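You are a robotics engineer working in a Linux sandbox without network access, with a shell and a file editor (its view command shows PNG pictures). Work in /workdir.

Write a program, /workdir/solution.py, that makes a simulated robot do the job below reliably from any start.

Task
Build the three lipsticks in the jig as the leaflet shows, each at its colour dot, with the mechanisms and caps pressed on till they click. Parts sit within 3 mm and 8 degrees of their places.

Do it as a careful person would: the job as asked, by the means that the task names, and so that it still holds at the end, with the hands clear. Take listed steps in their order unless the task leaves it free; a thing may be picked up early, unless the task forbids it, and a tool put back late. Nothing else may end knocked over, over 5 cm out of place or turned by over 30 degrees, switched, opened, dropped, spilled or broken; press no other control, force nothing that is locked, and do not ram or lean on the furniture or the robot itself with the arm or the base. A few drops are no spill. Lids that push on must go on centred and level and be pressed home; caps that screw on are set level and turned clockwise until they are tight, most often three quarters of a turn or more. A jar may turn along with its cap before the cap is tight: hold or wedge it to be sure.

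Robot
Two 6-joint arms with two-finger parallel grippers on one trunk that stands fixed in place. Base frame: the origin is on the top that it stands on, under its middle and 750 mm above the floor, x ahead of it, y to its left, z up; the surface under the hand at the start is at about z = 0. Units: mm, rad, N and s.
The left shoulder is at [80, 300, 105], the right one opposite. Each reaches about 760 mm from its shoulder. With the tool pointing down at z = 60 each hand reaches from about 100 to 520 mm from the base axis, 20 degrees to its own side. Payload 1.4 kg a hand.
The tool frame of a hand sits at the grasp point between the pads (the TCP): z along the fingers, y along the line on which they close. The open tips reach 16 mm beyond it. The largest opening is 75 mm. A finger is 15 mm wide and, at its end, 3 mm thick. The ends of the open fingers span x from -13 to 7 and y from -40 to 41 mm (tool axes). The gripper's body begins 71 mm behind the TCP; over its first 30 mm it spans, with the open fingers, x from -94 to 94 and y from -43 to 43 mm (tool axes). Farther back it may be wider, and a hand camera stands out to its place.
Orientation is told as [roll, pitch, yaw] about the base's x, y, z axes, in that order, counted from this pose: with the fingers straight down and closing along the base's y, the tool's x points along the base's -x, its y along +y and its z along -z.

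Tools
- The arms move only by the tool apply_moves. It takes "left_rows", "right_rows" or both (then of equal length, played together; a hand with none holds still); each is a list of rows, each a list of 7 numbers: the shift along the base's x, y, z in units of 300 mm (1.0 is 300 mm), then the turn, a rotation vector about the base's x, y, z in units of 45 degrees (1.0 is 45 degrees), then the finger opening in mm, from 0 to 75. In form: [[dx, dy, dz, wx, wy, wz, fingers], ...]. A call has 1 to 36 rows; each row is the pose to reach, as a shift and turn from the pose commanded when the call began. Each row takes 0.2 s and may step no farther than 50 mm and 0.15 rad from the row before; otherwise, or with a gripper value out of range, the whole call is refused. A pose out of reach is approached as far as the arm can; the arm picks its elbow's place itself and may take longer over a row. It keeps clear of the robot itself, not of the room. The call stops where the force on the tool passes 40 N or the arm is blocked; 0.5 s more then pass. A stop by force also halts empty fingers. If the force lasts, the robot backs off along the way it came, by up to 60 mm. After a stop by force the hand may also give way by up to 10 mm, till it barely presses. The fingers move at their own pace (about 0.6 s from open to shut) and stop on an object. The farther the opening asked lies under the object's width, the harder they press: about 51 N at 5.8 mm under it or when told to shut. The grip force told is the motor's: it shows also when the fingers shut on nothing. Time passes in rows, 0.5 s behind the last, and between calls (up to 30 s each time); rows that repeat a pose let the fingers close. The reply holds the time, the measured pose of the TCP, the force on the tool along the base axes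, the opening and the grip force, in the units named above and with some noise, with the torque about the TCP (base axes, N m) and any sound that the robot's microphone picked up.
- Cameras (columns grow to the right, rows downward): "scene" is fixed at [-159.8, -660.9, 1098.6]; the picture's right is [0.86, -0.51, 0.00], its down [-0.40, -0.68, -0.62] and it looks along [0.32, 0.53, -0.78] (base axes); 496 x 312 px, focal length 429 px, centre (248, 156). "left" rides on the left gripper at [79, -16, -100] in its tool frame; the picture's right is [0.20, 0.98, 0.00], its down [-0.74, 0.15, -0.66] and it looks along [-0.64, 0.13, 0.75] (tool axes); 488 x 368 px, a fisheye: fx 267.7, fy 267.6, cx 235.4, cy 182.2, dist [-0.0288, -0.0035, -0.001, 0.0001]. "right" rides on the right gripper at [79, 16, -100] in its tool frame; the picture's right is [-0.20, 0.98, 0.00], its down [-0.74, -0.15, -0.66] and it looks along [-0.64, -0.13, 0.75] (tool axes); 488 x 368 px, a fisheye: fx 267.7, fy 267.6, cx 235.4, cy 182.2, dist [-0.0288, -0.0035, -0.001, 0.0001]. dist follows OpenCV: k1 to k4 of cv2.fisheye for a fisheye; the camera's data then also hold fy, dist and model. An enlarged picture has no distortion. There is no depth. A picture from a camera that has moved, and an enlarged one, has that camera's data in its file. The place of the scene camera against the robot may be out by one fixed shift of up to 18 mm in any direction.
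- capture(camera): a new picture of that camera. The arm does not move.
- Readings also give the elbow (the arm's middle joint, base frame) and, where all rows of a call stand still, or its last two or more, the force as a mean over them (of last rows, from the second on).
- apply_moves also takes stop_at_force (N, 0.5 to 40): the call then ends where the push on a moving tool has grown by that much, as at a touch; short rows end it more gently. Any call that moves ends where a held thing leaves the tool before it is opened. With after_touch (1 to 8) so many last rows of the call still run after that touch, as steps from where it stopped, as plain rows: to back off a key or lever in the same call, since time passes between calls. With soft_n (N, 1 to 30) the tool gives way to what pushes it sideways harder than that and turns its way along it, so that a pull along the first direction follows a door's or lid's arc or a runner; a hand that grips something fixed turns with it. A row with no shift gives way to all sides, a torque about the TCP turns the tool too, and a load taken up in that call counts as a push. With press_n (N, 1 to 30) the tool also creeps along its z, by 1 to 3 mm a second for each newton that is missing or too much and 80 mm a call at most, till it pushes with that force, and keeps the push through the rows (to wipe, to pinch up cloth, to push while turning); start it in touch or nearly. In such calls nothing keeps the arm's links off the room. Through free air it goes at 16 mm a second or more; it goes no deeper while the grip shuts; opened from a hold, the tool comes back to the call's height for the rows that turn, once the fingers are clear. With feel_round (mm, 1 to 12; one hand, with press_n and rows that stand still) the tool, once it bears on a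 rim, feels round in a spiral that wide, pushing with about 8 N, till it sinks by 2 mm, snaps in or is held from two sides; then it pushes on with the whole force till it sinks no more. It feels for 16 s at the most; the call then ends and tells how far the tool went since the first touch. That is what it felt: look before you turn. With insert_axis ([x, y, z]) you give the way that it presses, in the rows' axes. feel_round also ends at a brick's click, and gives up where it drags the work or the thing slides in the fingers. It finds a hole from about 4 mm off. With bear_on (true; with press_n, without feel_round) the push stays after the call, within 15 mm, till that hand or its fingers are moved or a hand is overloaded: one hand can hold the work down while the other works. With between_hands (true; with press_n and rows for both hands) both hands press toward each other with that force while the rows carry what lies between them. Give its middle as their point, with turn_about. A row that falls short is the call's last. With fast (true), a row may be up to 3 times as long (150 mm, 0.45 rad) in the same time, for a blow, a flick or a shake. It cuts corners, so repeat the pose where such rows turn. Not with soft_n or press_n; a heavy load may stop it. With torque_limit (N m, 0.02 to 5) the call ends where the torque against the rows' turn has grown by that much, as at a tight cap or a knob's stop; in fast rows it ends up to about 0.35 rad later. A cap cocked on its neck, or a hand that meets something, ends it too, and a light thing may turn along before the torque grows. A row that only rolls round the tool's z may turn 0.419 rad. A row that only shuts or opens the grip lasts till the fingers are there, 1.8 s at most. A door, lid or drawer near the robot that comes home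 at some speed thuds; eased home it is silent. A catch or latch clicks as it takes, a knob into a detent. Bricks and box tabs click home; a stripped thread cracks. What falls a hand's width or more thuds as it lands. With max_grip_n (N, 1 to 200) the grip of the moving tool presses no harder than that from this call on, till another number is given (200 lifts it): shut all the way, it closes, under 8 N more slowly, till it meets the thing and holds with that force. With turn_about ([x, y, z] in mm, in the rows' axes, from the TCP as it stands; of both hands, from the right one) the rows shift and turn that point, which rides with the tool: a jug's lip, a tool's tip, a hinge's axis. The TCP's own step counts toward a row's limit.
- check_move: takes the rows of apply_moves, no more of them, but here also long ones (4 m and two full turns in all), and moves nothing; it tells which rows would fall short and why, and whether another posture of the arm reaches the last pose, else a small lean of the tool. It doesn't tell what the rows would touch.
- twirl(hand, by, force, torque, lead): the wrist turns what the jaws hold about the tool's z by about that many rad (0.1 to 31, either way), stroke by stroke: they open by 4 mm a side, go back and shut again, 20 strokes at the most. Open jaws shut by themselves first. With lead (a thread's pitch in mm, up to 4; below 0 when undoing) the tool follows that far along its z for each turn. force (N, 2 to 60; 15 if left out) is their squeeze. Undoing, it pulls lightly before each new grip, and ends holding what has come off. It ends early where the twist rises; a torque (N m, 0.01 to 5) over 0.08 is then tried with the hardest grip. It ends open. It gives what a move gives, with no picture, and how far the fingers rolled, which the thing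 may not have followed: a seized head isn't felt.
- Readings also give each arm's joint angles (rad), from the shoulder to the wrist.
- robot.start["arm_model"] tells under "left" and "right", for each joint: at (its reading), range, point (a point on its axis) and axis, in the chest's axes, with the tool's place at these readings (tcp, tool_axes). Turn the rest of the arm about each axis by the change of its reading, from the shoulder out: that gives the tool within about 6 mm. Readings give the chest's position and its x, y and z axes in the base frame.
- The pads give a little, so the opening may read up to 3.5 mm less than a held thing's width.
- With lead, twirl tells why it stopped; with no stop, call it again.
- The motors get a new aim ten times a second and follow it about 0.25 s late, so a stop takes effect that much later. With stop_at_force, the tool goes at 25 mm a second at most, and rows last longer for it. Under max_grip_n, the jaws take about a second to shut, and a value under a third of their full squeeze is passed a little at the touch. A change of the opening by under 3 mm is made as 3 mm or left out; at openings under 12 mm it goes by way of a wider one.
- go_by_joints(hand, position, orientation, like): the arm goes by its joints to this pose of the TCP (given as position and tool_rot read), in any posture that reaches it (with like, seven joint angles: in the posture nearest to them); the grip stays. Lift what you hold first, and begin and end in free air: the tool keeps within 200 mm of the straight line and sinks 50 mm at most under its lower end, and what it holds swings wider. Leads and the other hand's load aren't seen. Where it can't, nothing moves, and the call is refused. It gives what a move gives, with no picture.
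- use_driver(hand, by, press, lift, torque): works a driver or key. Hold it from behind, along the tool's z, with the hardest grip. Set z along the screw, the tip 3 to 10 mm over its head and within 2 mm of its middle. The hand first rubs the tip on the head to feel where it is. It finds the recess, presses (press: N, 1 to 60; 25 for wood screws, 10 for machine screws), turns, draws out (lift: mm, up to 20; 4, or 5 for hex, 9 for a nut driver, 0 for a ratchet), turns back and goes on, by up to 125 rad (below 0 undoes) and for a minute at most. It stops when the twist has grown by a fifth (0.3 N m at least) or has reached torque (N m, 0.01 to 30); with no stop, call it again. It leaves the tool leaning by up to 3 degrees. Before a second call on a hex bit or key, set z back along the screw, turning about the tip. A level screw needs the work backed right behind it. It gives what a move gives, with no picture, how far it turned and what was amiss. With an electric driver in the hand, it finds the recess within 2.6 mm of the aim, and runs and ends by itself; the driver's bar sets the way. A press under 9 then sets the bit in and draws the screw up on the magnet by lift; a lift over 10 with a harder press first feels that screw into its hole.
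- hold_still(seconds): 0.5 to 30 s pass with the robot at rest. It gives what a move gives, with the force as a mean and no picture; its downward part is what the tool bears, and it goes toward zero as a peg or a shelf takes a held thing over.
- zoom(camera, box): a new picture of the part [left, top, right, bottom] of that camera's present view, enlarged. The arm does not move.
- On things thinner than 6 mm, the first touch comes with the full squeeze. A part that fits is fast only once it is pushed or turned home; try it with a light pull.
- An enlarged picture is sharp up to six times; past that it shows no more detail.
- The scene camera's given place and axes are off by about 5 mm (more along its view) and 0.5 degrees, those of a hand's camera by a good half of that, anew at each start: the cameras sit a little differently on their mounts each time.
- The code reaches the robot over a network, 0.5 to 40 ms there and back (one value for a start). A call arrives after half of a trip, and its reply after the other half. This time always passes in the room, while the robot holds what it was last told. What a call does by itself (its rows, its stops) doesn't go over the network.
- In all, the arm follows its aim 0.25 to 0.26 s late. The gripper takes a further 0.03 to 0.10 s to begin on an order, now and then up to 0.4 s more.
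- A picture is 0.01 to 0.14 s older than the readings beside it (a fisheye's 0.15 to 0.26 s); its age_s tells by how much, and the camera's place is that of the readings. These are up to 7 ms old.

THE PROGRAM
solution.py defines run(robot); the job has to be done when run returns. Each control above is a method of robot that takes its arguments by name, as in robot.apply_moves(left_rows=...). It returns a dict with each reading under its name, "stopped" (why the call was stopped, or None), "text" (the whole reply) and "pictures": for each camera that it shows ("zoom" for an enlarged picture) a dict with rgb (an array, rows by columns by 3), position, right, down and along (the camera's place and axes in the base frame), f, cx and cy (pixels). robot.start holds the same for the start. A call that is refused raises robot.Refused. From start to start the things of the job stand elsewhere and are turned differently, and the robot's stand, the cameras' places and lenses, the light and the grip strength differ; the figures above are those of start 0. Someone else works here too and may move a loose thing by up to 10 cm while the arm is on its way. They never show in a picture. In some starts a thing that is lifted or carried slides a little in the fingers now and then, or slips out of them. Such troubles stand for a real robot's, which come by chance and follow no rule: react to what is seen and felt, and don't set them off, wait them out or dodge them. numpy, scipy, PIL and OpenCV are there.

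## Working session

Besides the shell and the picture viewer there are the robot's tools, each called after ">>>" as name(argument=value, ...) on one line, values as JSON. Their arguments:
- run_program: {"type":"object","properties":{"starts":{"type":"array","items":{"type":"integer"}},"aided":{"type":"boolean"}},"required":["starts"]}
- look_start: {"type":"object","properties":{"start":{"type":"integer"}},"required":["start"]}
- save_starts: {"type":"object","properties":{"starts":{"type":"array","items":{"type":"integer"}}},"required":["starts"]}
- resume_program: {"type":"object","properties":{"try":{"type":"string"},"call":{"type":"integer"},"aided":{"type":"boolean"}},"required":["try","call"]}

Start 0 reads:
clock: 0.0
left_position: [397.6, 297.0, 105.6]
left_tool_rot: [-0.004, 0.019, 0.0]
left_wrist_force: [-0.2, -0.8, -0.7]
left_moment: [0.0, 0.03, -0.01]
left_width: 75.0
left_grasp_force: 0.0
left_joint angles: [0.007, 0.447, 0.0, 1.358, 1.358, 1.567, 0.007]
left_elbow: [194.1, 299.2, 343.1]
right_position: [398.5, -297.5, 125.5]
right_tool_rot: [0.0, 0.025, 0.002]
right_wrist_force: [-0.1, 0.0, 0.1]
right_moment: [0.01, 0.02, -0.01]
right_width: 75.0
right_grasp_force: 0.1
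right_joint angles: [0.005, 0.459, 0.0, 1.262, 1.445, 1.571, 0.005]
right_elbow: [197.3, -298.9, 342.0]
chest position: [0.1, -0.1, 105.0]
chest axes: [[1.0, 0.0, 0.0], [0.0, 1.0, 0.0], [0.0, 0.0, 1.0]]
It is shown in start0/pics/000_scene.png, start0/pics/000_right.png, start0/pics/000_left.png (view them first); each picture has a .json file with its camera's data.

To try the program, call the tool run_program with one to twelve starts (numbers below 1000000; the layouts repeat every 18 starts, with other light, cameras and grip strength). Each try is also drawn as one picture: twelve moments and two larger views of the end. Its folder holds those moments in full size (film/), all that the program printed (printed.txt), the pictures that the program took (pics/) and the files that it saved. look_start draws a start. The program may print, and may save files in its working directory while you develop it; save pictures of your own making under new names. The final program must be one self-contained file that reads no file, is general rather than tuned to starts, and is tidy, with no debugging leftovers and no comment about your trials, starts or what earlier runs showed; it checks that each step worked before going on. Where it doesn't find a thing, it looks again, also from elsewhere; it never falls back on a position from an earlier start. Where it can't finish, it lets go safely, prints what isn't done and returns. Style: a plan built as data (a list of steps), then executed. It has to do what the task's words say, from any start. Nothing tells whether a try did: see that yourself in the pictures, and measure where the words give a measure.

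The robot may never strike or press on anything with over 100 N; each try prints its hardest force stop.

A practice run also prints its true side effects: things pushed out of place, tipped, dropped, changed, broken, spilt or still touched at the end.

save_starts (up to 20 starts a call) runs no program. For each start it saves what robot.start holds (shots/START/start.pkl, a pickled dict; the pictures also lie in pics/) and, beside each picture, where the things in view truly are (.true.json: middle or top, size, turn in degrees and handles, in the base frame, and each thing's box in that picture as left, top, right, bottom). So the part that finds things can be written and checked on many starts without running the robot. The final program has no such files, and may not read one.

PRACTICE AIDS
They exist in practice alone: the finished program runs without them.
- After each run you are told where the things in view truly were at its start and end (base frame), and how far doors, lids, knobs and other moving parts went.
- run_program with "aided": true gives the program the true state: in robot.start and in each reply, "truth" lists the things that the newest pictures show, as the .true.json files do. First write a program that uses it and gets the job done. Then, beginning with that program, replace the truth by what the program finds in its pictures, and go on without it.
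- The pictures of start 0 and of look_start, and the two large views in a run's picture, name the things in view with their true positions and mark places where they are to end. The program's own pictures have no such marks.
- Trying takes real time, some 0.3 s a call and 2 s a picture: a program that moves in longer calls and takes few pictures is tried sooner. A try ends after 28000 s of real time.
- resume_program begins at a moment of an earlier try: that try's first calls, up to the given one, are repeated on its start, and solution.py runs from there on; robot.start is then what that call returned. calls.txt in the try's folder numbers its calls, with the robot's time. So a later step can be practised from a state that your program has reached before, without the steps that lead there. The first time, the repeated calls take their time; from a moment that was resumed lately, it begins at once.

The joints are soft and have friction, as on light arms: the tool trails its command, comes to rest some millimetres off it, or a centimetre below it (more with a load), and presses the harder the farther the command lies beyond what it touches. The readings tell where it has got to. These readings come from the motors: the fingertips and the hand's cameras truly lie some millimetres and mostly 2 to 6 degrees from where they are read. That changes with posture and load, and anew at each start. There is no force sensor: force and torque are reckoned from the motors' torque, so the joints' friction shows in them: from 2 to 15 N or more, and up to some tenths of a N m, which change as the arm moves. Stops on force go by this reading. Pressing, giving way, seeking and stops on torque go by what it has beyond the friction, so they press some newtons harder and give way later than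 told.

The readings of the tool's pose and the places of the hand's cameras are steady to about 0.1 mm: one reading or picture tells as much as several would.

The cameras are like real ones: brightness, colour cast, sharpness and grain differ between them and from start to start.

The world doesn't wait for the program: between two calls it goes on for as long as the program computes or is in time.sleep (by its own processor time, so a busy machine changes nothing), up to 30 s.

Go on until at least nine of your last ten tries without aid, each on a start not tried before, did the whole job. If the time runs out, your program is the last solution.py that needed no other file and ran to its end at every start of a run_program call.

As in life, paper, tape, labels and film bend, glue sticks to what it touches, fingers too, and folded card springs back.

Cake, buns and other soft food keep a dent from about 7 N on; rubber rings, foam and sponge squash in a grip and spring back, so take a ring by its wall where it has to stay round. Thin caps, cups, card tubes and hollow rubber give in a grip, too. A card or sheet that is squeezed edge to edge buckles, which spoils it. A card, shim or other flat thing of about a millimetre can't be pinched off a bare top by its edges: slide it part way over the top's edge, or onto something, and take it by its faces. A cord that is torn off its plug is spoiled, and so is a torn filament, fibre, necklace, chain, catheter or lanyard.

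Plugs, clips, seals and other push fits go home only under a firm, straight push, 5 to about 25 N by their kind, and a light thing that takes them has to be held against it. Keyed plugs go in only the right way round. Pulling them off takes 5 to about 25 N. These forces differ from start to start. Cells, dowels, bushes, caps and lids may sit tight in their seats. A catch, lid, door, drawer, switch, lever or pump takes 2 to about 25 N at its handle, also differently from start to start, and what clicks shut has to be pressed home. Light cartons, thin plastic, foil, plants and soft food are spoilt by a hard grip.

```bash
cd /workdir; ls -laR . | head -50; for f in start0/pics/*.json; do echo $f; cat $f; echo; done; nproc; free -g; python3 -c "import cv2, scipy, numpy; print(cv2.__version__, scipy.__version__, numpy.__version__)"
```

```text
.:
total 16
drwxr-xr-x  4 agent agent 4096 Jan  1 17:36 .
drwxr-xr-x 22 root  root  4096 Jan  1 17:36 ..
drwxr-xr-x  2 agent agent 4096 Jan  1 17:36 pics
drwxr-xr-x  3 agent agent 4096 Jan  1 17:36 start0

./pics:
total 8
drwxr-xr-x 2 agent agent 4096 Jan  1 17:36 .
drwxr-xr-x 4 agent agent 4096 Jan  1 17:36 ..

./start0:
total 12
drwxr-xr-x 3 agent agent 4096 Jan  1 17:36 .
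drwxr-xr-x 4 agent agent 4096 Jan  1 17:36 ..
drwxr-xr-x 2 agent agent 4096 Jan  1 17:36 pics

./start0/pics:
total 768
drwxr-xr-x 2 agent agent   4096 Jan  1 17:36 .
drwxr-xr-x 3 agent agent   4096 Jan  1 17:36 ..
-rw-r--r-- 1 agent agent    270 Jan  1  1970 000_left.json
-rw-r--r-- 1 agent agent 219166 Jan  1  1970 000_left.png
-rw-r--r-- 1 agent agent    274 Jan  1  1970 000_right.json
-rw-r--r-- 1 agent agent 284409 Jan  1  1970 000_right.png
-rw-r--r-- 1 agent agent    198 Jan  1  1970 000_scene.json
-rw-r--r-- 1 agent agent 255620 Jan  1  1970 000_scene.png
start0/pics/000_left.json
{"position": [320.8, 281.8, 206.7], "right": [-0.202, 0.9794, 0.0016], "down": [0.7513, 0.154, 0.6418], "along": [0.6283, 0.1309, -0.7669], "f": 267.7, "cx": 235.4, "cy": 182.2, "fy": 267.6, "dist": [-0.0288, -0.0035, -0.001, 0.0001], "model": "fisheye", "age_s": 0.184}
start0/pics/000_right.json
{"position": [321.7, -280.3, 226.5], "right": [0.2024, 0.9793, -0.0033], "down": [0.7537, -0.1535, 0.639], "along": [0.6253, -0.1319, -0.7692], "f": 267.7, "cx": 235.4, "cy": 182.2, "fy": 267.6, "dist": [-0.0288, -0.0035, -0.001, 0.0001], "model": "fisheye", "age_s": 0.241}
start0/pics/000_scene.json
{"position": [-159.8, -660.9, 1098.6], "right": [0.8605, -0.5095, 0.0], "down": [-0.3997, -0.6751, -0.6201], "along": [0.3159, 0.5335, -0.7846], "f": 428.6, "cx": 248.0, "cy": 156.0, "age_s": 0.053}
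2
               total        used        free      shared  buff/cache   available
Mem:               3           0           3           0           0           3
Swap:              0           0           0
4.12.0 1.16.1 2.3.5
```

View /workdir/start0/pics/000_scene.png

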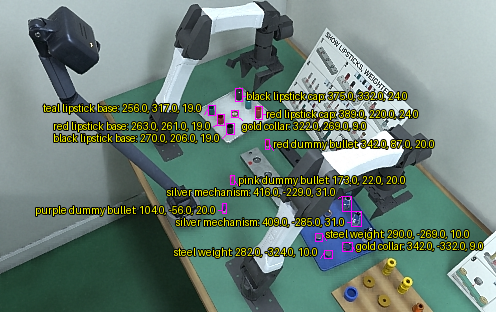

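View /workdir/start0/pics/000_right.png

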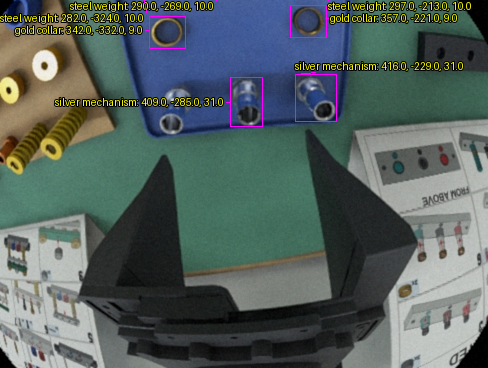

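View /workdir/start0/pics/000_left.png

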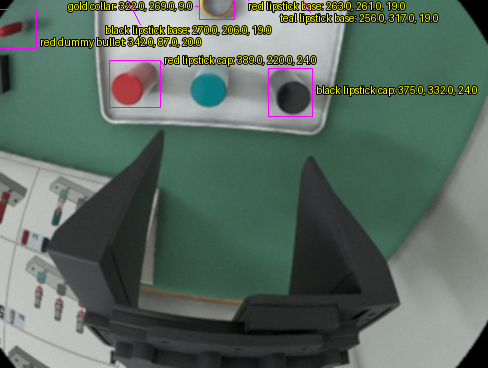

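>>> save_starts(starts=[0,1,2,3,4,5,6,7,8,9,10,11,12,13,14,15,16,17])

```text
shots/0: start.pkl, pics/000_scene.true.json, pics/000_right.true.json, pics/000_left.true.json
shots/1: start.pkl, pics/000_scene.true.json, pics/000_right.true.json, pics/000_left.true.json
shots/2: start.pkl, pics/000_scene.true.json, pics/000_right.true.json, pics/000_left.true.json
shots/3: start.pkl, pics/000_scene.true.json, pics/000_right.true.json, pics/000_left.true.json
shots/4: start.pkl, pics/000_scene.true.json, pics/000_right.true.json, pics/000_left.true.json
shots/5: start.pkl, pics/000_scene.true.json, pics/000_right.true.json, pics/000_left.true.json
shots/6: start.pkl, pics/000_scene.true.json, pics/000_right.true.json, pics/000_left.true.json
shots/7: start.pkl, pics/000_scene.true.json, pics/000_right.true.json, pics/000_left.true.json
shots/8: start.pkl, pics/000_scene.true.json, pics/000_right.true.json, pics/000_left.true.json
shots/9: start.pkl, pics/000_scene.true.json, pics/000_right.true.json, pics/000_left.true.json
shots/10: start.pkl, pics/000_scene.true.json, pics/000_right.true.json, pics/000_left.true.json
shots/11: start.pkl, pics/000_scene.true.json, pics/000_right.true.json, pics/000_left.true.json
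shots/12: start.pkl, pics/000_scene.true.json, pics/000_right.true.json, pics/000_left.true.json
shots/13: start.pkl, pics/000_scene.true.json, pics/000_right.true.json, pics/000_left.true.json
shots/14: start.pkl, pics/000_scene.true.json, pics/000_right.true.json, pics/000_left.true.json
shots/15: start.pkl, pics/000_scene.true.json, pics/000_right.true.json, pics/000_left.true.json
shots/16: start.pkl, pics/000_scene.true.json, pics/000_right.true.json, pics/000_left.true.json
shots/17: start.pkl, pics/000_scene.true.json, pics/000_right.true.json, pics/000_left.true.json
```

```bash
cd /workdir; cat > solution.py <<'EOF'
import pickle
from PIL import Image
def run(robot):
    print({k:v for k,v in robot.start.items() if k not in ('pictures',)})
    for i,box in enumerate([[280,20,430,150],[300,25,380,90],[340,50,420,115],[280,60,360,125],[180,70,300,160],[220,130,320,210],[280,180,400,290]]):
        r=robot.zoom(camera='scene',box=box)
        p=r['pictures']['zoom']
        print({k:v for k,v in p.items() if k!='rgb'},p['rgb'].shape)
        print(r['text'])
EOF
```

```text
(no output)
```

>>> run_program(starts=[0], aided=true)

```text
start 0: the program ran to its end; ended at 0 s after 7 calls; force stops 0; side effects: none; picture: runs/002_start0/film.png
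truly, at the start (base frame, mm): red lipstick base middle [263.0, 261.0, 19.0], turned -83.0 degrees; steel weight middle [297.0, -213.0, 10.0], turned -98.0 degrees; pink dummy bullet middle [173.0, 22.0, 20.0], turned 167.0 degrees; gold collar middle [322.0, 269.0, 9.0], turned -83.0 degrees; black lipstick base middle [270.0, 206.0, 19.0], turned -83.0 degrees; steel weight middle [290.0, -269.0, 10.0], turned -98.0 degrees; red dummy bullet middle [342.0, 87.0, 20.0], turned -16.0 degrees; gold collar middle [357.0, -221.0, 9.0], turned -98.0 degrees; teal lipstick base middle [256.0, 317.0, 19.0], turned -83.0 degrees; steel weight middle [282.0, -324.0, 10.0], turned -98.0 degrees; purple dummy bullet middle [104.0, -56.0, 20.0], turned 85.0 degrees; gold collar middle [342.0, -332.0, 9.0], turned -98.0 degrees; silver mechanism middle [416.0, -229.0, 31.0], turned -98.0 degrees; red lipstick cap middle [389.0, 220.0, 24.0], turned -83.0 degrees; silver mechanism middle [409.0, -285.0, 31.0], turned -98.0 degrees; black lipstick cap middle [375.0, 332.0, 24.0], turned -83.0 degrees
truly, at the end (base frame, mm): red lipstick base middle [263.0, 261.0, 19.0], turned -83.0 degrees; steel weight middle [297.0, -213.0, 10.0], turned -98.0 degrees; pink dummy bullet middle [173.0, 22.0, 20.0], turned 167.0 degrees; gold collar middle [322.0, 269.0, 9.0], turned -83.0 degrees; black lipstick base middle [270.0, 206.0, 19.0], turned -83.0 degrees; steel weight middle [290.0, -269.0, 10.0], turned -98.0 degrees; red dummy bullet middle [342.0, 87.0, 20.0], turned -16.0 degrees; gold collar middle [357.0, -221.0, 9.0], turned -98.0 degrees; teal lipstick base middle [256.0, 317.0, 19.0], turned -83.0 degrees; steel weight middle [282.0, -324.0, 10.0], turned -98.0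 degrees; purple dummy bullet middle [104.0, -56.0, 20.0], turned 85.0 degrees; gold collar middle [342.0, -332.0, 9.0], turned -98.0 degrees; silver mechanism middle [416.0, -229.0, 31.0], turned -98.0 degrees; red lipstick cap middle [389.0, 220.0, 24.0], turned -83.0 degrees; silver mechanism middle [409.0, -285.0, 31.0], turned -98.0 degrees; black lipstick cap middle [375.0, 332.0, 24.0], turned -83.0 degrees
1, 236.7], [448.1, -297.6, 259.6], [485.9, -297.4, 184.6], [445.5, -297.6, 150.3]], 'axis': [[0.0, 0.0, 1.0], [-0.0061, 1.0, 0.0], [0.0, 0.0, 0.0], [-0.0061, 1.0, 0.0], [-0.0061, 1.0, 0.0], [-0.9997, -0.006, 0.0236], [-0.0236, 0.0004, -0.9997]], 'slides': [False, False, False, False, False, False, False], 'tcp': [398.5, -297.6, 20.4], 'tool_axes': [[-0.9997, -0.0009, 0.0236], [-0.0009, 1.0, 0.0004], [-0.0236, 0.0004, -0.9997]]}}}
{'position': array([-159.8, -660.9, 1098.6]), 'right': array([ 0.8605, -0.5095,  0.    ]), 'down': array([-0.3997, -0.6751, -0.6201]), 'along': array([ 0.3159,  0.5335, -0.7846]), 'f': 1028.7, 'cx': -8.8, 'cy': 326.4, 'age_s': 0.083} (312, 496, 3)
2.40 times; it has an f, cx and cy of its own
{'position': array([-159.8, -660.9, 1098.6]), 'right': array([ 0.8605, -0.5095,  0.    ]), 'down': array([-0.3997, -0.6751, -0.6201]), 'along': array([ 0.3159,  0.5335, -0.7846]), 'f': 2057.3, 'cx': -193.6, 'cy': 628.8, 'age_s': 0.093} (312, 496, 3)
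4.80 times; it has an f, cx and cy of its own
{'position': array([-159.8, -660.9, 1098.6]), 'right': array([ 0.8605, -0.5095,  0.    ]), 'down': array([-0.3997, -0.6751, -0.6201]), 'along': array([ 0.3159,  0.5335, -0.7846]), 'f': 2057.3, 'cx': -385.6, 'cy': 508.8, 'age_s': 0.113} (312, 496, 3)
4.80 times; it has an f, cx and cy of its own
{'position': array([-159.8, -660.9, 1098.6]), 'right': array([ 0.8605, -0.5095,  0.    ]), 'down': array([-0.3997, -0.6751, -0.6201]), 'along': array([ 0.3159,  0.5335, -0.7846]), 'f': 2057.3, 'cx': -97.6, 'cy': 460.8, 'age_s': 0.056} (312, 496, 3)
4.80 times; it has an f, cx and cy of its own
{'position': array([-159.8, -660.9, 1098.6]), 'right': array([ 0.8605, -0.5095,  0.    ]), 'down': array([-0.3997, -0.6751, -0.6201]), 'along': array([ 0.3159,  0.5335, -0.7846]), 'f': 1485.8, 'cx': 275.7, 'cy': 298.1, 'age_s': 0.076} (312, 496, 3)
3.47 times; it has an f, cx and cy of its own
{'position': array([-159.8, -660.9, 1098.6]), 'right': array([ 0.8605, -0.5095,  0.    ]), 'down': array([-0.3997, -0.6751, -0.6201]), 'along': array([ 0.3159,  0.5335, -0.7846]), 'f': 1671.6, 'cx': 162.2, 'cy': 101.4, 'age_s': 0.086} (312, 496, 3)
3.90 times; it has an f, cx and cy of its own
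{'position': array([-159.8, -660.9, 1098.6]), 'right': array([ 0.8605, -0.5095,  0.    ]), 'down': array([-0.3997, -0.6751, -0.6201]), 'along': array([ 0.3159,  0.5335, -0.7846]), 'f': 1215.7, 'cx': -12.9, 'cy': -68.1, 'age_s': 0.106} (312, 496, 3)
2.84 times; it has an f, cx and cy of its own
```

```bash
cd /workdir; ls -R runs | head -60; cat runs/002_start0/printed.txt | head -c 9000; cat runs/002_start0/calls.txt; cat shots/0/pics/000_scene.true.json
```

```text
runs:
002_start0

runs/002_start0:
calls.txt
film
film.png
pics
printed.txt
solution.py

runs/002_start0/film:
00_0s.png
01_0s.png
02_0s.png
03_0s.png
04_0s.png
05_0s.png
06_0s.png
07_0s.png
08_0s.png
09_0s.png
10_0s.png
11_0s.png

runs/002_start0/pics:
000_left.json
000_left.png
000_right.json
000_right.png
000_scene.json
000_scene.png
001_zoom.json
001_zoom.png
002_zoom.json
002_zoom.png
003_zoom.json
003_zoom.png
004_zoom.json
004_zoom.png
005_zoom.json
005_zoom.png
006_zoom.json
006_zoom.png
007_zoom.json
007_zoom.png
{'stopped': None, 'text': 'clock: 0.0\nleft_position: [397.6, 297.0, 105.6]\nleft_tool_rot: [-0.004, 0.019, 0.0]\nleft_wrist_force: [-0.2, -0.8, -0.7]\nleft_moment: [0.0, 0.03, -0.01]\nleft_width: 75.0\nleft_grasp_force: 0.0\nleft_joint angles: [0.007, 0.447, 0.0, 1.358, 1.358, 1.567, 0.007]\nleft_elbow: [194.1, 299.2, 343.1]\nright_position: [398.5, -297.5, 125.5]\nright_tool_rot: [0.0, 0.025, 0.002]\nright_wrist_force: [-0.1, 0.0, 0.1]\nright_moment: [0.01, 0.02, -0.01]\nright_width: 75.0\nright_grasp_force: 0.1\nright_joint angles: [0.005, 0.459, 0.0, 1.262, 1.445, 1.571, 0.005]\nright_elbow: [197.3, -298.9, 342.0]\nchest position: [0.1, -0.1, 105.0]\nchest axes: [[1.0, 0.0, 0.0], [0.0, 1.0, 0.0], [0.0, 0.0, 1.0]]', 'clock': 0.0, 'left_position': [397.6, 297.0, 105.6], 'left_tool_rot':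 [-0.004, 0.019, 0.0], 'left_wrist_force': [-0.2, -0.8, -0.7], 'left_moment': [0.0, 0.03, -0.01], 'left_width': 75.0, 'left_grasp_force': 0.0, 'left_joint angles': [0.007, 0.447, 0.0, 1.358, 1.358, 1.567, 0.007], 'left_elbow': [194.1, 299.2, 343.1], 'right_position': [398.5, -297.5, 125.5], 'right_tool_rot': [0.0, 0.025, 0.002], 'right_wrist_force': [-0.1, 0.0, 0.1], 'right_moment': [0.01, 0.02, -0.01], 'right_width': 75.0, 'right_grasp_force': 0.1, 'right_joint angles': [0.005, 0.459, 0.0, 1.262, 1.445, 1.571, 0.005], 'right_elbow': [197.3, -298.9, 342.0], 'chest position': [0.1, -0.1, 105.0], 'chest axes': [[1.0, 0.0, 0.0], [0.0, 1.0, 0.0], [0.0, 0.0, 1.0]], 'truth': [{'name': 'red lipstick base', 'centre': [263.0, 261.0, 19.0], 'size': [24.0, 24.0, 30.0], 'yaw': -83.0, 'tilt': 0, 'foot_top_z': [4.0, 34.0]}, {'name': 'steel weight', 'centre': [297.0, -213.0, 10.0], 'size': [18.0, 18.0, 11.0], 'yaw': -98.0, 'tilt': 0, 'foot_top_z': [4.0, 15.0]}, {'name': 'pink dummy bullet', 'centre': [173.0, 22.0, 20.0], 'size': [12.0, 12.0, 39.0], 'yaw': 167.0, 'tilt': 0, 'foot_top_z': [0.0, 39.0]}, {'name': 'gold collar', 'centre': [322.0, 269.0, 9.0], 'size': [24.0, 24.0, 9.0], 'yaw': -83.0, 'tilt': 0, 'foot_top_z': [4.0, 13.0]}, {'name': 'black lipstick base', 'centre': [270.0, 206.0, 19.0], 'size': [24.0, 24.0, 30.0], 'yaw': -83.0, 'tilt': 0, 'foot_top_z': [4.0, 34.0]}, {'name': 'steel weight', 'centre': [290.0, -269.0, 10.0], 'size': [18.0, 18.0, 11.0], 'yaw': -98.0, 'tilt': 0, 'foot_top_z': [4.0, 15.0]}, {'name': 'red dummy bullet', 'centre': [342.0, 87.0, 20.0], 'size': [12.0, 12.0, 39.0], 'yaw': -16.0, 'tilt': 0, 'foot_top_z': [0.0, 39.0]}, {'name': 'gold collar', 'centre': [357.0, -221.0, 9.0], 'size': [24.0, 24.0, 9.0], 'yaw': -98.0, 'tilt': 0, 'foot_top_z': [4.0, 13.0]}, {'name':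 'teal lipstick base', 'centre': [256.0, 317.0, 19.0], 'size': [24.0, 24.0, 30.0], 'yaw': -83.0, 'tilt': 0, 'foot_top_z': [4.0, 34.0]}, {'name': 'steel weight', 'centre': [282.0, -324.0, 10.0], 'size': [18.0, 18.0, 11.0], 'yaw': -98.0, 'tilt': 0, 'foot_top_z': [4.0, 15.0]}, {'name': 'purple dummy bullet', 'centre': [104.0, -56.0, 20.0], 'size': [12.0, 12.0, 39.0], 'yaw': 85.0, 'tilt': 0, 'foot_top_z': [0.0, 39.0]}, {'name': 'gold collar', 'centre': [342.0, -332.0, 9.0], 'size': [24.0, 24.0, 9.0], 'yaw': -98.0, 'tilt': 0, 'foot_top_z': [4.0, 13.0]}, {'name': 'silver mechanism', 'centre': [416.0, -229.0, 31.0], 'size': [24.0, 24.0, 54.0], 'yaw': -98.0, 'tilt': 0, 'foot_top_z': [4.0, 58.0]}, {'name': 'red lipstick cap', 'centre': [389.0, 220.0, 24.0], 'size': [24.0, 24.0, 40.0], 'yaw': -83.0, 'tilt': 0, 'foot_top_z': [4.0, 44.0]}, {'name': 'silver mechanism', 'centre': [409.0, -285.0, 31.0], 'size': [24.0, 24.0, 54.0], 'yaw': -98.0, 'tilt': 0, 'foot_top_z': [4.0, 58.0]}, {'name': 'black lipstick cap', 'centre': [375.0, 332.0, 24.0], 'size': [24.0, 24.0, 40.0], 'yaw': -83.0, 'tilt': 0, 'foot_top_z': [4.0, 44.0]}], 'arm_model': {'left': {'at': [0.00698, 0.44646, 0.0, 1.35717, 1.35769, 1.56713, 0.00646], 'range': [[-2.58309, 3.01942], [-1.53589, 2.05949], [0.0, 0.0], [0.03491, 3.05433], [-1.53589, 1.53589], [0.03491, 3.10669], [-2.05949, 2.05949]], 'point': [[60.0, 300.0, -40.9], [80.0, 299.8, 0.0], [80.0, 299.8, 0.0], [194.0, 299.0, 238.2], [446.2, 297.3, 240.0], [484.3, 297.1, 165.2], [444.1, 297.2, 130.7]], 'axis': [[0.0, 0.0, -1.0], [0.0069, 1.0, 0.0], [0.0, 0.0, 0.0], [0.0069, 1.0, 0.0], [0.0069, 1.0, 0.0], [0.9998, -0.0069, -0.0199], [0.0199, 0.0036, 0.9998]], 'slides': [False, False, False, False, False, False, False], 'tcp': [397.5, 296.8, 0.6], 'tool_axes': [[-0.9998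, 0.0004, 0.0199], [0.0003, 1.0, -0.0036], [-0.0199, -0.0036, -0.9998]]}, 'right': {'at': [0.00611, 0.45885, 0.0, 1.26152, 1.44478, 1.57027, 0.00524], 'range': [[-2.58309, 3.01942], [-1.53589, 2.05949], [0.0, 0.0], [0.03491, 3.05433], [-1.53589, 1.53589], [0.03491, 3.10669], [-2.05949, 2.05949]], 'point': [[60.0, -300.0, -40.9], [80.0, -299.9, 0.0], [80.0, -299.9, 0.0], [196.9, -299.1, 236.7], [448.1, -297.6, 259.6], [485.9, -297.4, 184.6], [445.5, -297.6, 150.3]], 'axis': [[0.0, 0.0, 1.0], [-0.0061, 1.0, 0.0], [0.0, 0.0, 0.0], [-0.0061, 1.0, 0.0], [-0.0061, 1.0, 0.0], [-0.9997, -0.006, 0.0236], [-0.0236, 0.0004, -0.9997]], 'slides': [False, False, False, False, False, False, False], 'tcp': [398.5, -297.6, 20.4], 'tool_axes': [[-0.9997, -0.0009, 0.0236], [-0.0009, 1.0, 0.0004], [-0.0236, 0.0004, -0.9997]]}}}
{'position': array([-159.8, -660.9, 1098.6]), 'right': array([ 0.8605, -0.5095,  0.    ]), 'down': array([-0.3997, -0.6751, -0.6201]), 'along': array([ 0.3159,  0.5335, -0.7846]), 'f': 1028.7, 'cx': -8.8, 'cy': 326.4, 'age_s': 0.083} (312, 496, 3)
2.40 times; it has an f, cx and cy of its own
{'position': array([-159.8, -660.9, 1098.6]), 'right': array([ 0.8605, -0.5095,  0.    ]), 'down': array([-0.3997, -0.6751, -0.6201]), 'along': array([ 0.3159,  0.5335, -0.7846]), 'f': 2057.3, 'cx': -193.6, 'cy': 628.8, 'age_s': 0.093} (312, 496, 3)
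4.80 times; it has an f, cx and cy of its own
{'position': array([-159.8, -660.9, 1098.6]), 'right': array([ 0.8605, -0.5095,  0.    ]), 'down': array([-0.3997, -0.6751, -0.6201]), 'along': array([ 0.3159,  0.5335, -0.7846]), 'f': 2057.3, 'cx': -385.6, 'cy': 508.8, 'age_s': 0.113} (312, 496, 3)
4.80 times; it has an f, cx and cy of its own
{'position': array([-159.8, -660.9, 1098.6]), 'right': array([ 0.8605, -0.5095,  0.    ]), 'down': array([-0.3997, -0.6751, -0.6201]), 'along': array([ 0.3159,  0.5335, -0.7846]), 'f': 2057.3, 'cx': -97.6, 'cy': 460.8, 'age_s': 0.056} (312, 496, 3)
4.80 times; it has an f, cx and cy of its own
{'position': array([-159.8, -660.9, 1098.6]), 'right': array([ 0.8605, -0.5095,  0.    ]), 'down': array([-0.3997, -0.6751, -0.6201]), 'along': array([ 0.3159,  0.5335, -0.7846]), 'f': 1485.8, 'cx': 275.7, 'cy': 298.1, 'age_s': 0.076} (312, 496, 3)
3.47 times; it has an f, cx and cy of its own
{'position': array([-159.8, -660.9, 1098.6]), 'right': array([ 0.8605, -0.5095,  0.    ]), 'down': array([-0.3997, -0.6751, -0.6201]), 'along': array([ 0.3159,  0.5335, -0.7846]), 'f': 1671.6, 'cx': 162.2, 'cy': 101.4, 'age_s': 0.086} (312, 496, 3)
3.90 times; it has an f, cx and cy of its own
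{'position': array([-159.8, -660.9, 1098.6]), 'right': array([ 0.8605, -0.5095,  0.    ]), 'down': array([-0.3997, -0.6751, -0.6201]), 'along': array([ 0.3159,  0.5335, -0.7846]), 'f': 1215.7, 'cx': -12.9, 'cy': -68.1, 'age_s': 0.106} (312, 496, 3)
2.84 times; it has an f, cx and cy of its own
1 0.0 s zoom
2 0.0 s zoom
3 0.1 s zoom
4 0.1 s zoom
5 0.1 s zoom
6 0.1 s zoom
7 0.1 s zoom
{"time_s": 0.0, "things": [{"name": "red lipstick base", "centre": [263.0, 261.0, 19.0], "size": [24.0, 24.0, 30.0], "yaw": -83.0, "tilt": 0, "foot_top_z": [4.0, 34.0], "box": [217, 114, 224, 125]}, {"name": "steel weight", "centre": [297.0, -213.0, 10.0], "size": [18.0, 18.0, 11.0], "yaw": -98.0, "tilt": 0, "foot_top_z": [4.0, 15.0]}, {"name": "pink dummy bullet", "centre": [173.0, 22.0, 20.0], "size": [12.0, 12.0, 39.0], "yaw": 167.0, "tilt": 0, "foot_top_z": [0.0, 39.0], "box": [230, 175, 234, 184]}, {"name": "gold collar", "centre": [322.0, 269.0, 9.0], "size": [24.0, 24.0, 9.0], "yaw": -83.0, "tilt": 0, "foot_top_z": [4.0, 13.0], "box": [231, 110, 238, 117]}, {"name": "black lipstick base", "centre": [270.0, 206.0, 19.0], "size": [24.0, 24.0, 30.0], "yaw": -83.0, "tilt": 0, "foot_top_z": [4.0, 34.0], "box": [226, 123, 234, 134]}, {"name": "steel weight", "centre": [290.0, -269.0, 10.0], "size": [18.0, 18.0, 11.0], "yaw": -98.0, "tilt": 0, "foot_top_z": [4.0, 15.0], "box": [315, 233, 322, 241]}, {"name": "red dummy bullet", "centre": [342.0, 87.0, 20.0], "size": [12.0, 12.0, 39.0], "yaw": -16.0, "tilt": 0, "foot_top_z": [0.0, 39.0], "box": [265, 139, 269, 149]}, {"name": "gold collar", "centre": [357.0, -221.0, 9.0], "size": [24.0, 24.0, 9.0], "yaw": -98.0, "tilt": 0, "foot_top_z": [4.0, 13.0]}, {"name": "teal lipstick base", "centre": [256.0, 317.0, 19.0], "size": [24.0, 24.0, 30.0], "yaw":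 -83.0, "tilt": 0, "foot_top_z": [4.0, 34.0], "box": [208, 105, 215, 115]}, {"name": "steel weight", "centre": [282.0, -324.0, 10.0], "size": [18.0, 18.0, 11.0], "yaw": -98.0, "tilt": 0, "foot_top_z": [4.0, 15.0], "box": [324, 250, 332, 258]}, {"name": "purple dummy bullet", "centre": [104.0, -56.0, 20.0], "size": [12.0, 12.0, 39.0], "yaw": 85.0, "tilt": 0, "foot_top_z": [0.0, 39.0], "box": [222, 203, 226, 213]}, {"name": "gold collar", "centre": [342.0, -332.0, 9.0], "size": [24.0, 24.0, 9.0], "yaw": -98.0, "tilt": 0, "foot_top_z": [4.0, 13.0], "box": [342, 242, 352, 251]}, {"name": "silver mechanism", "centre": [416.0, -229.0, 31.0], "size": [24.0, 24.0, 54.0], "yaw": -98.0, "tilt": 0, "foot_top_z": [4.0, 58.0], "box": [342, 196, 351, 211]}, {"name": "red lipstick cap", "centre": [389.0, 220.0, 24.0], "size": [24.0, 24.0, 40.0], "yaw": -83.0, "tilt": 0, "foot_top_z": [4.0, 44.0], "box": [255, 106, 262, 119]}, {"name": "silver mechanism", "centre": [409.0, -285.0, 31.0], "size": [24.0, 24.0, 54.0], "yaw": -98.0, "tilt": 0, "foot_top_z": [4.0, 58.0], "box": [351, 211, 361, 226]}, {"name": "black lipstick cap", "centre": [375.0, 332.0, 24.0], "size": [24.0, 24.0, 40.0], "yaw": -83.0, "tilt": 0, "foot_top_z": [4.0, 44.0], "box": [235, 88, 242, 101]}]}
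```

View /workdir/runs/002_start0/film.png

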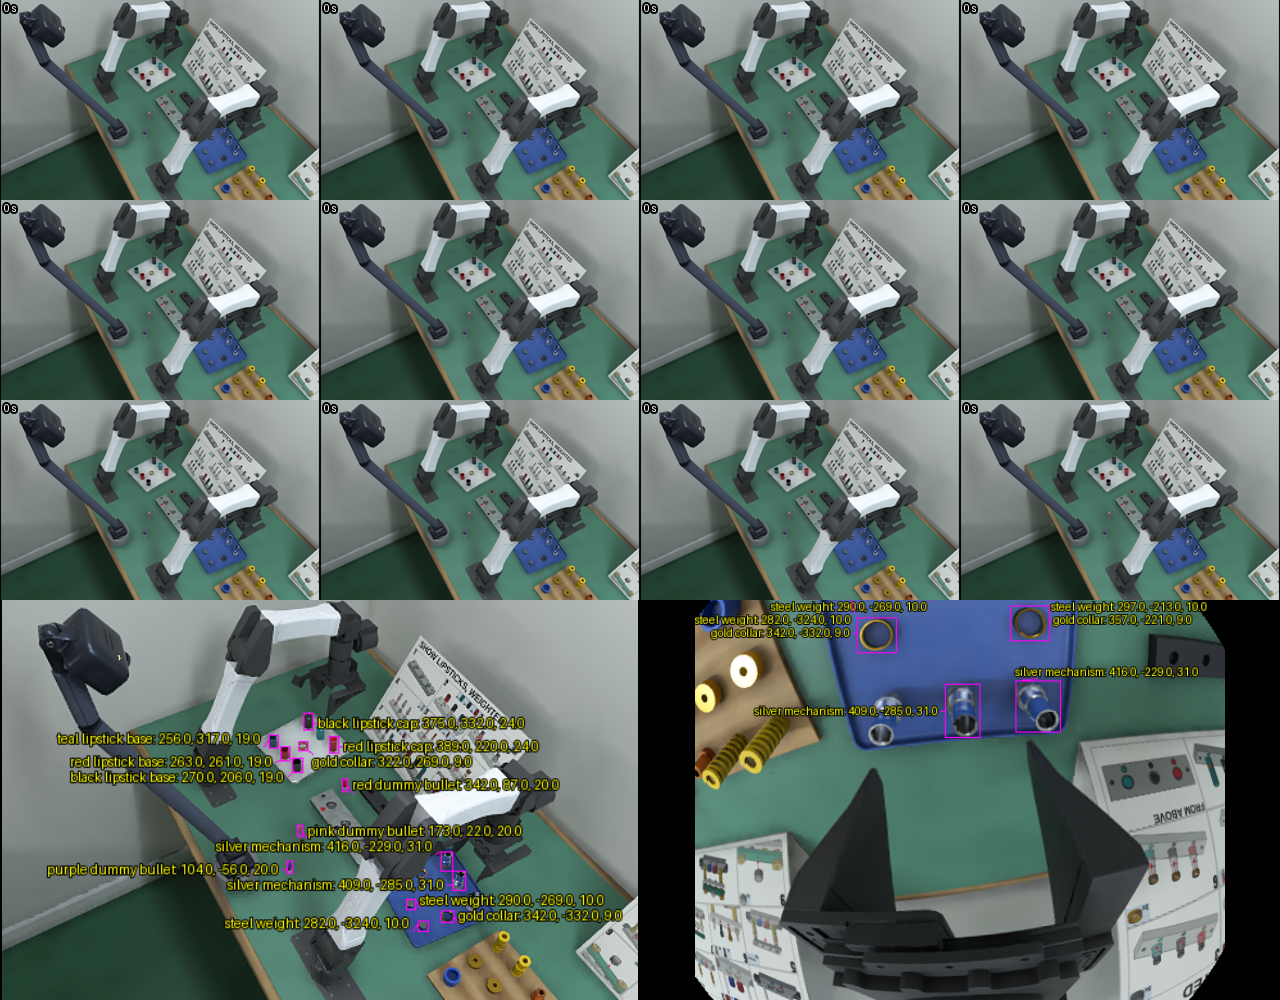

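```bash
cd /workdir; cat > mont.py <<'EOF'
import sys
from PIL import Image, ImageDraw
def mont(files,out,cols=2,scale=1.0,label=True):
    ims=[Image.open(f).convert('RGB') for f in files]
    ims=[i.resize((int(i.width*scale),int(i.height*scale)),Image.LANCZOS) for i in ims]
    w=max(i.width for i in ims);h=max(i.height for i in ims)
    rows=(len(ims)+cols-1)//cols
    M=Image.new('RGB',(w*cols,h*rows))
    for k,i in enumerate(ims):
        if label: ImageDraw.Draw(i).text((3,3),'/'.join(files[k].split('/')[-3:]).replace('/pics',''),fill=(255,255,0))
        M.paste(i,((k%cols)*w,(k//cols)*h))
    M.save(out)
if __name__=='__main__':
    mont(sys.argv[4:],sys.argv[1],int(sys.argv[2]),float(sys.argv[3]))
EOF
python3 mont.py /tmp/m.png 2 1.5 runs/002_start0/pics/00[1-6]_zoom.png; python3 mont.py /tmp/m2.png 3 1 shots/{0,1,2,3,4,5,6,7,8}/pics/000_scene.png;  python3 mont.py /tmp/m3.png 3 1 shots/{9,10,11,12,13,14,15,16,17}/pics/000_scene.png
```

```text
(no output)
```

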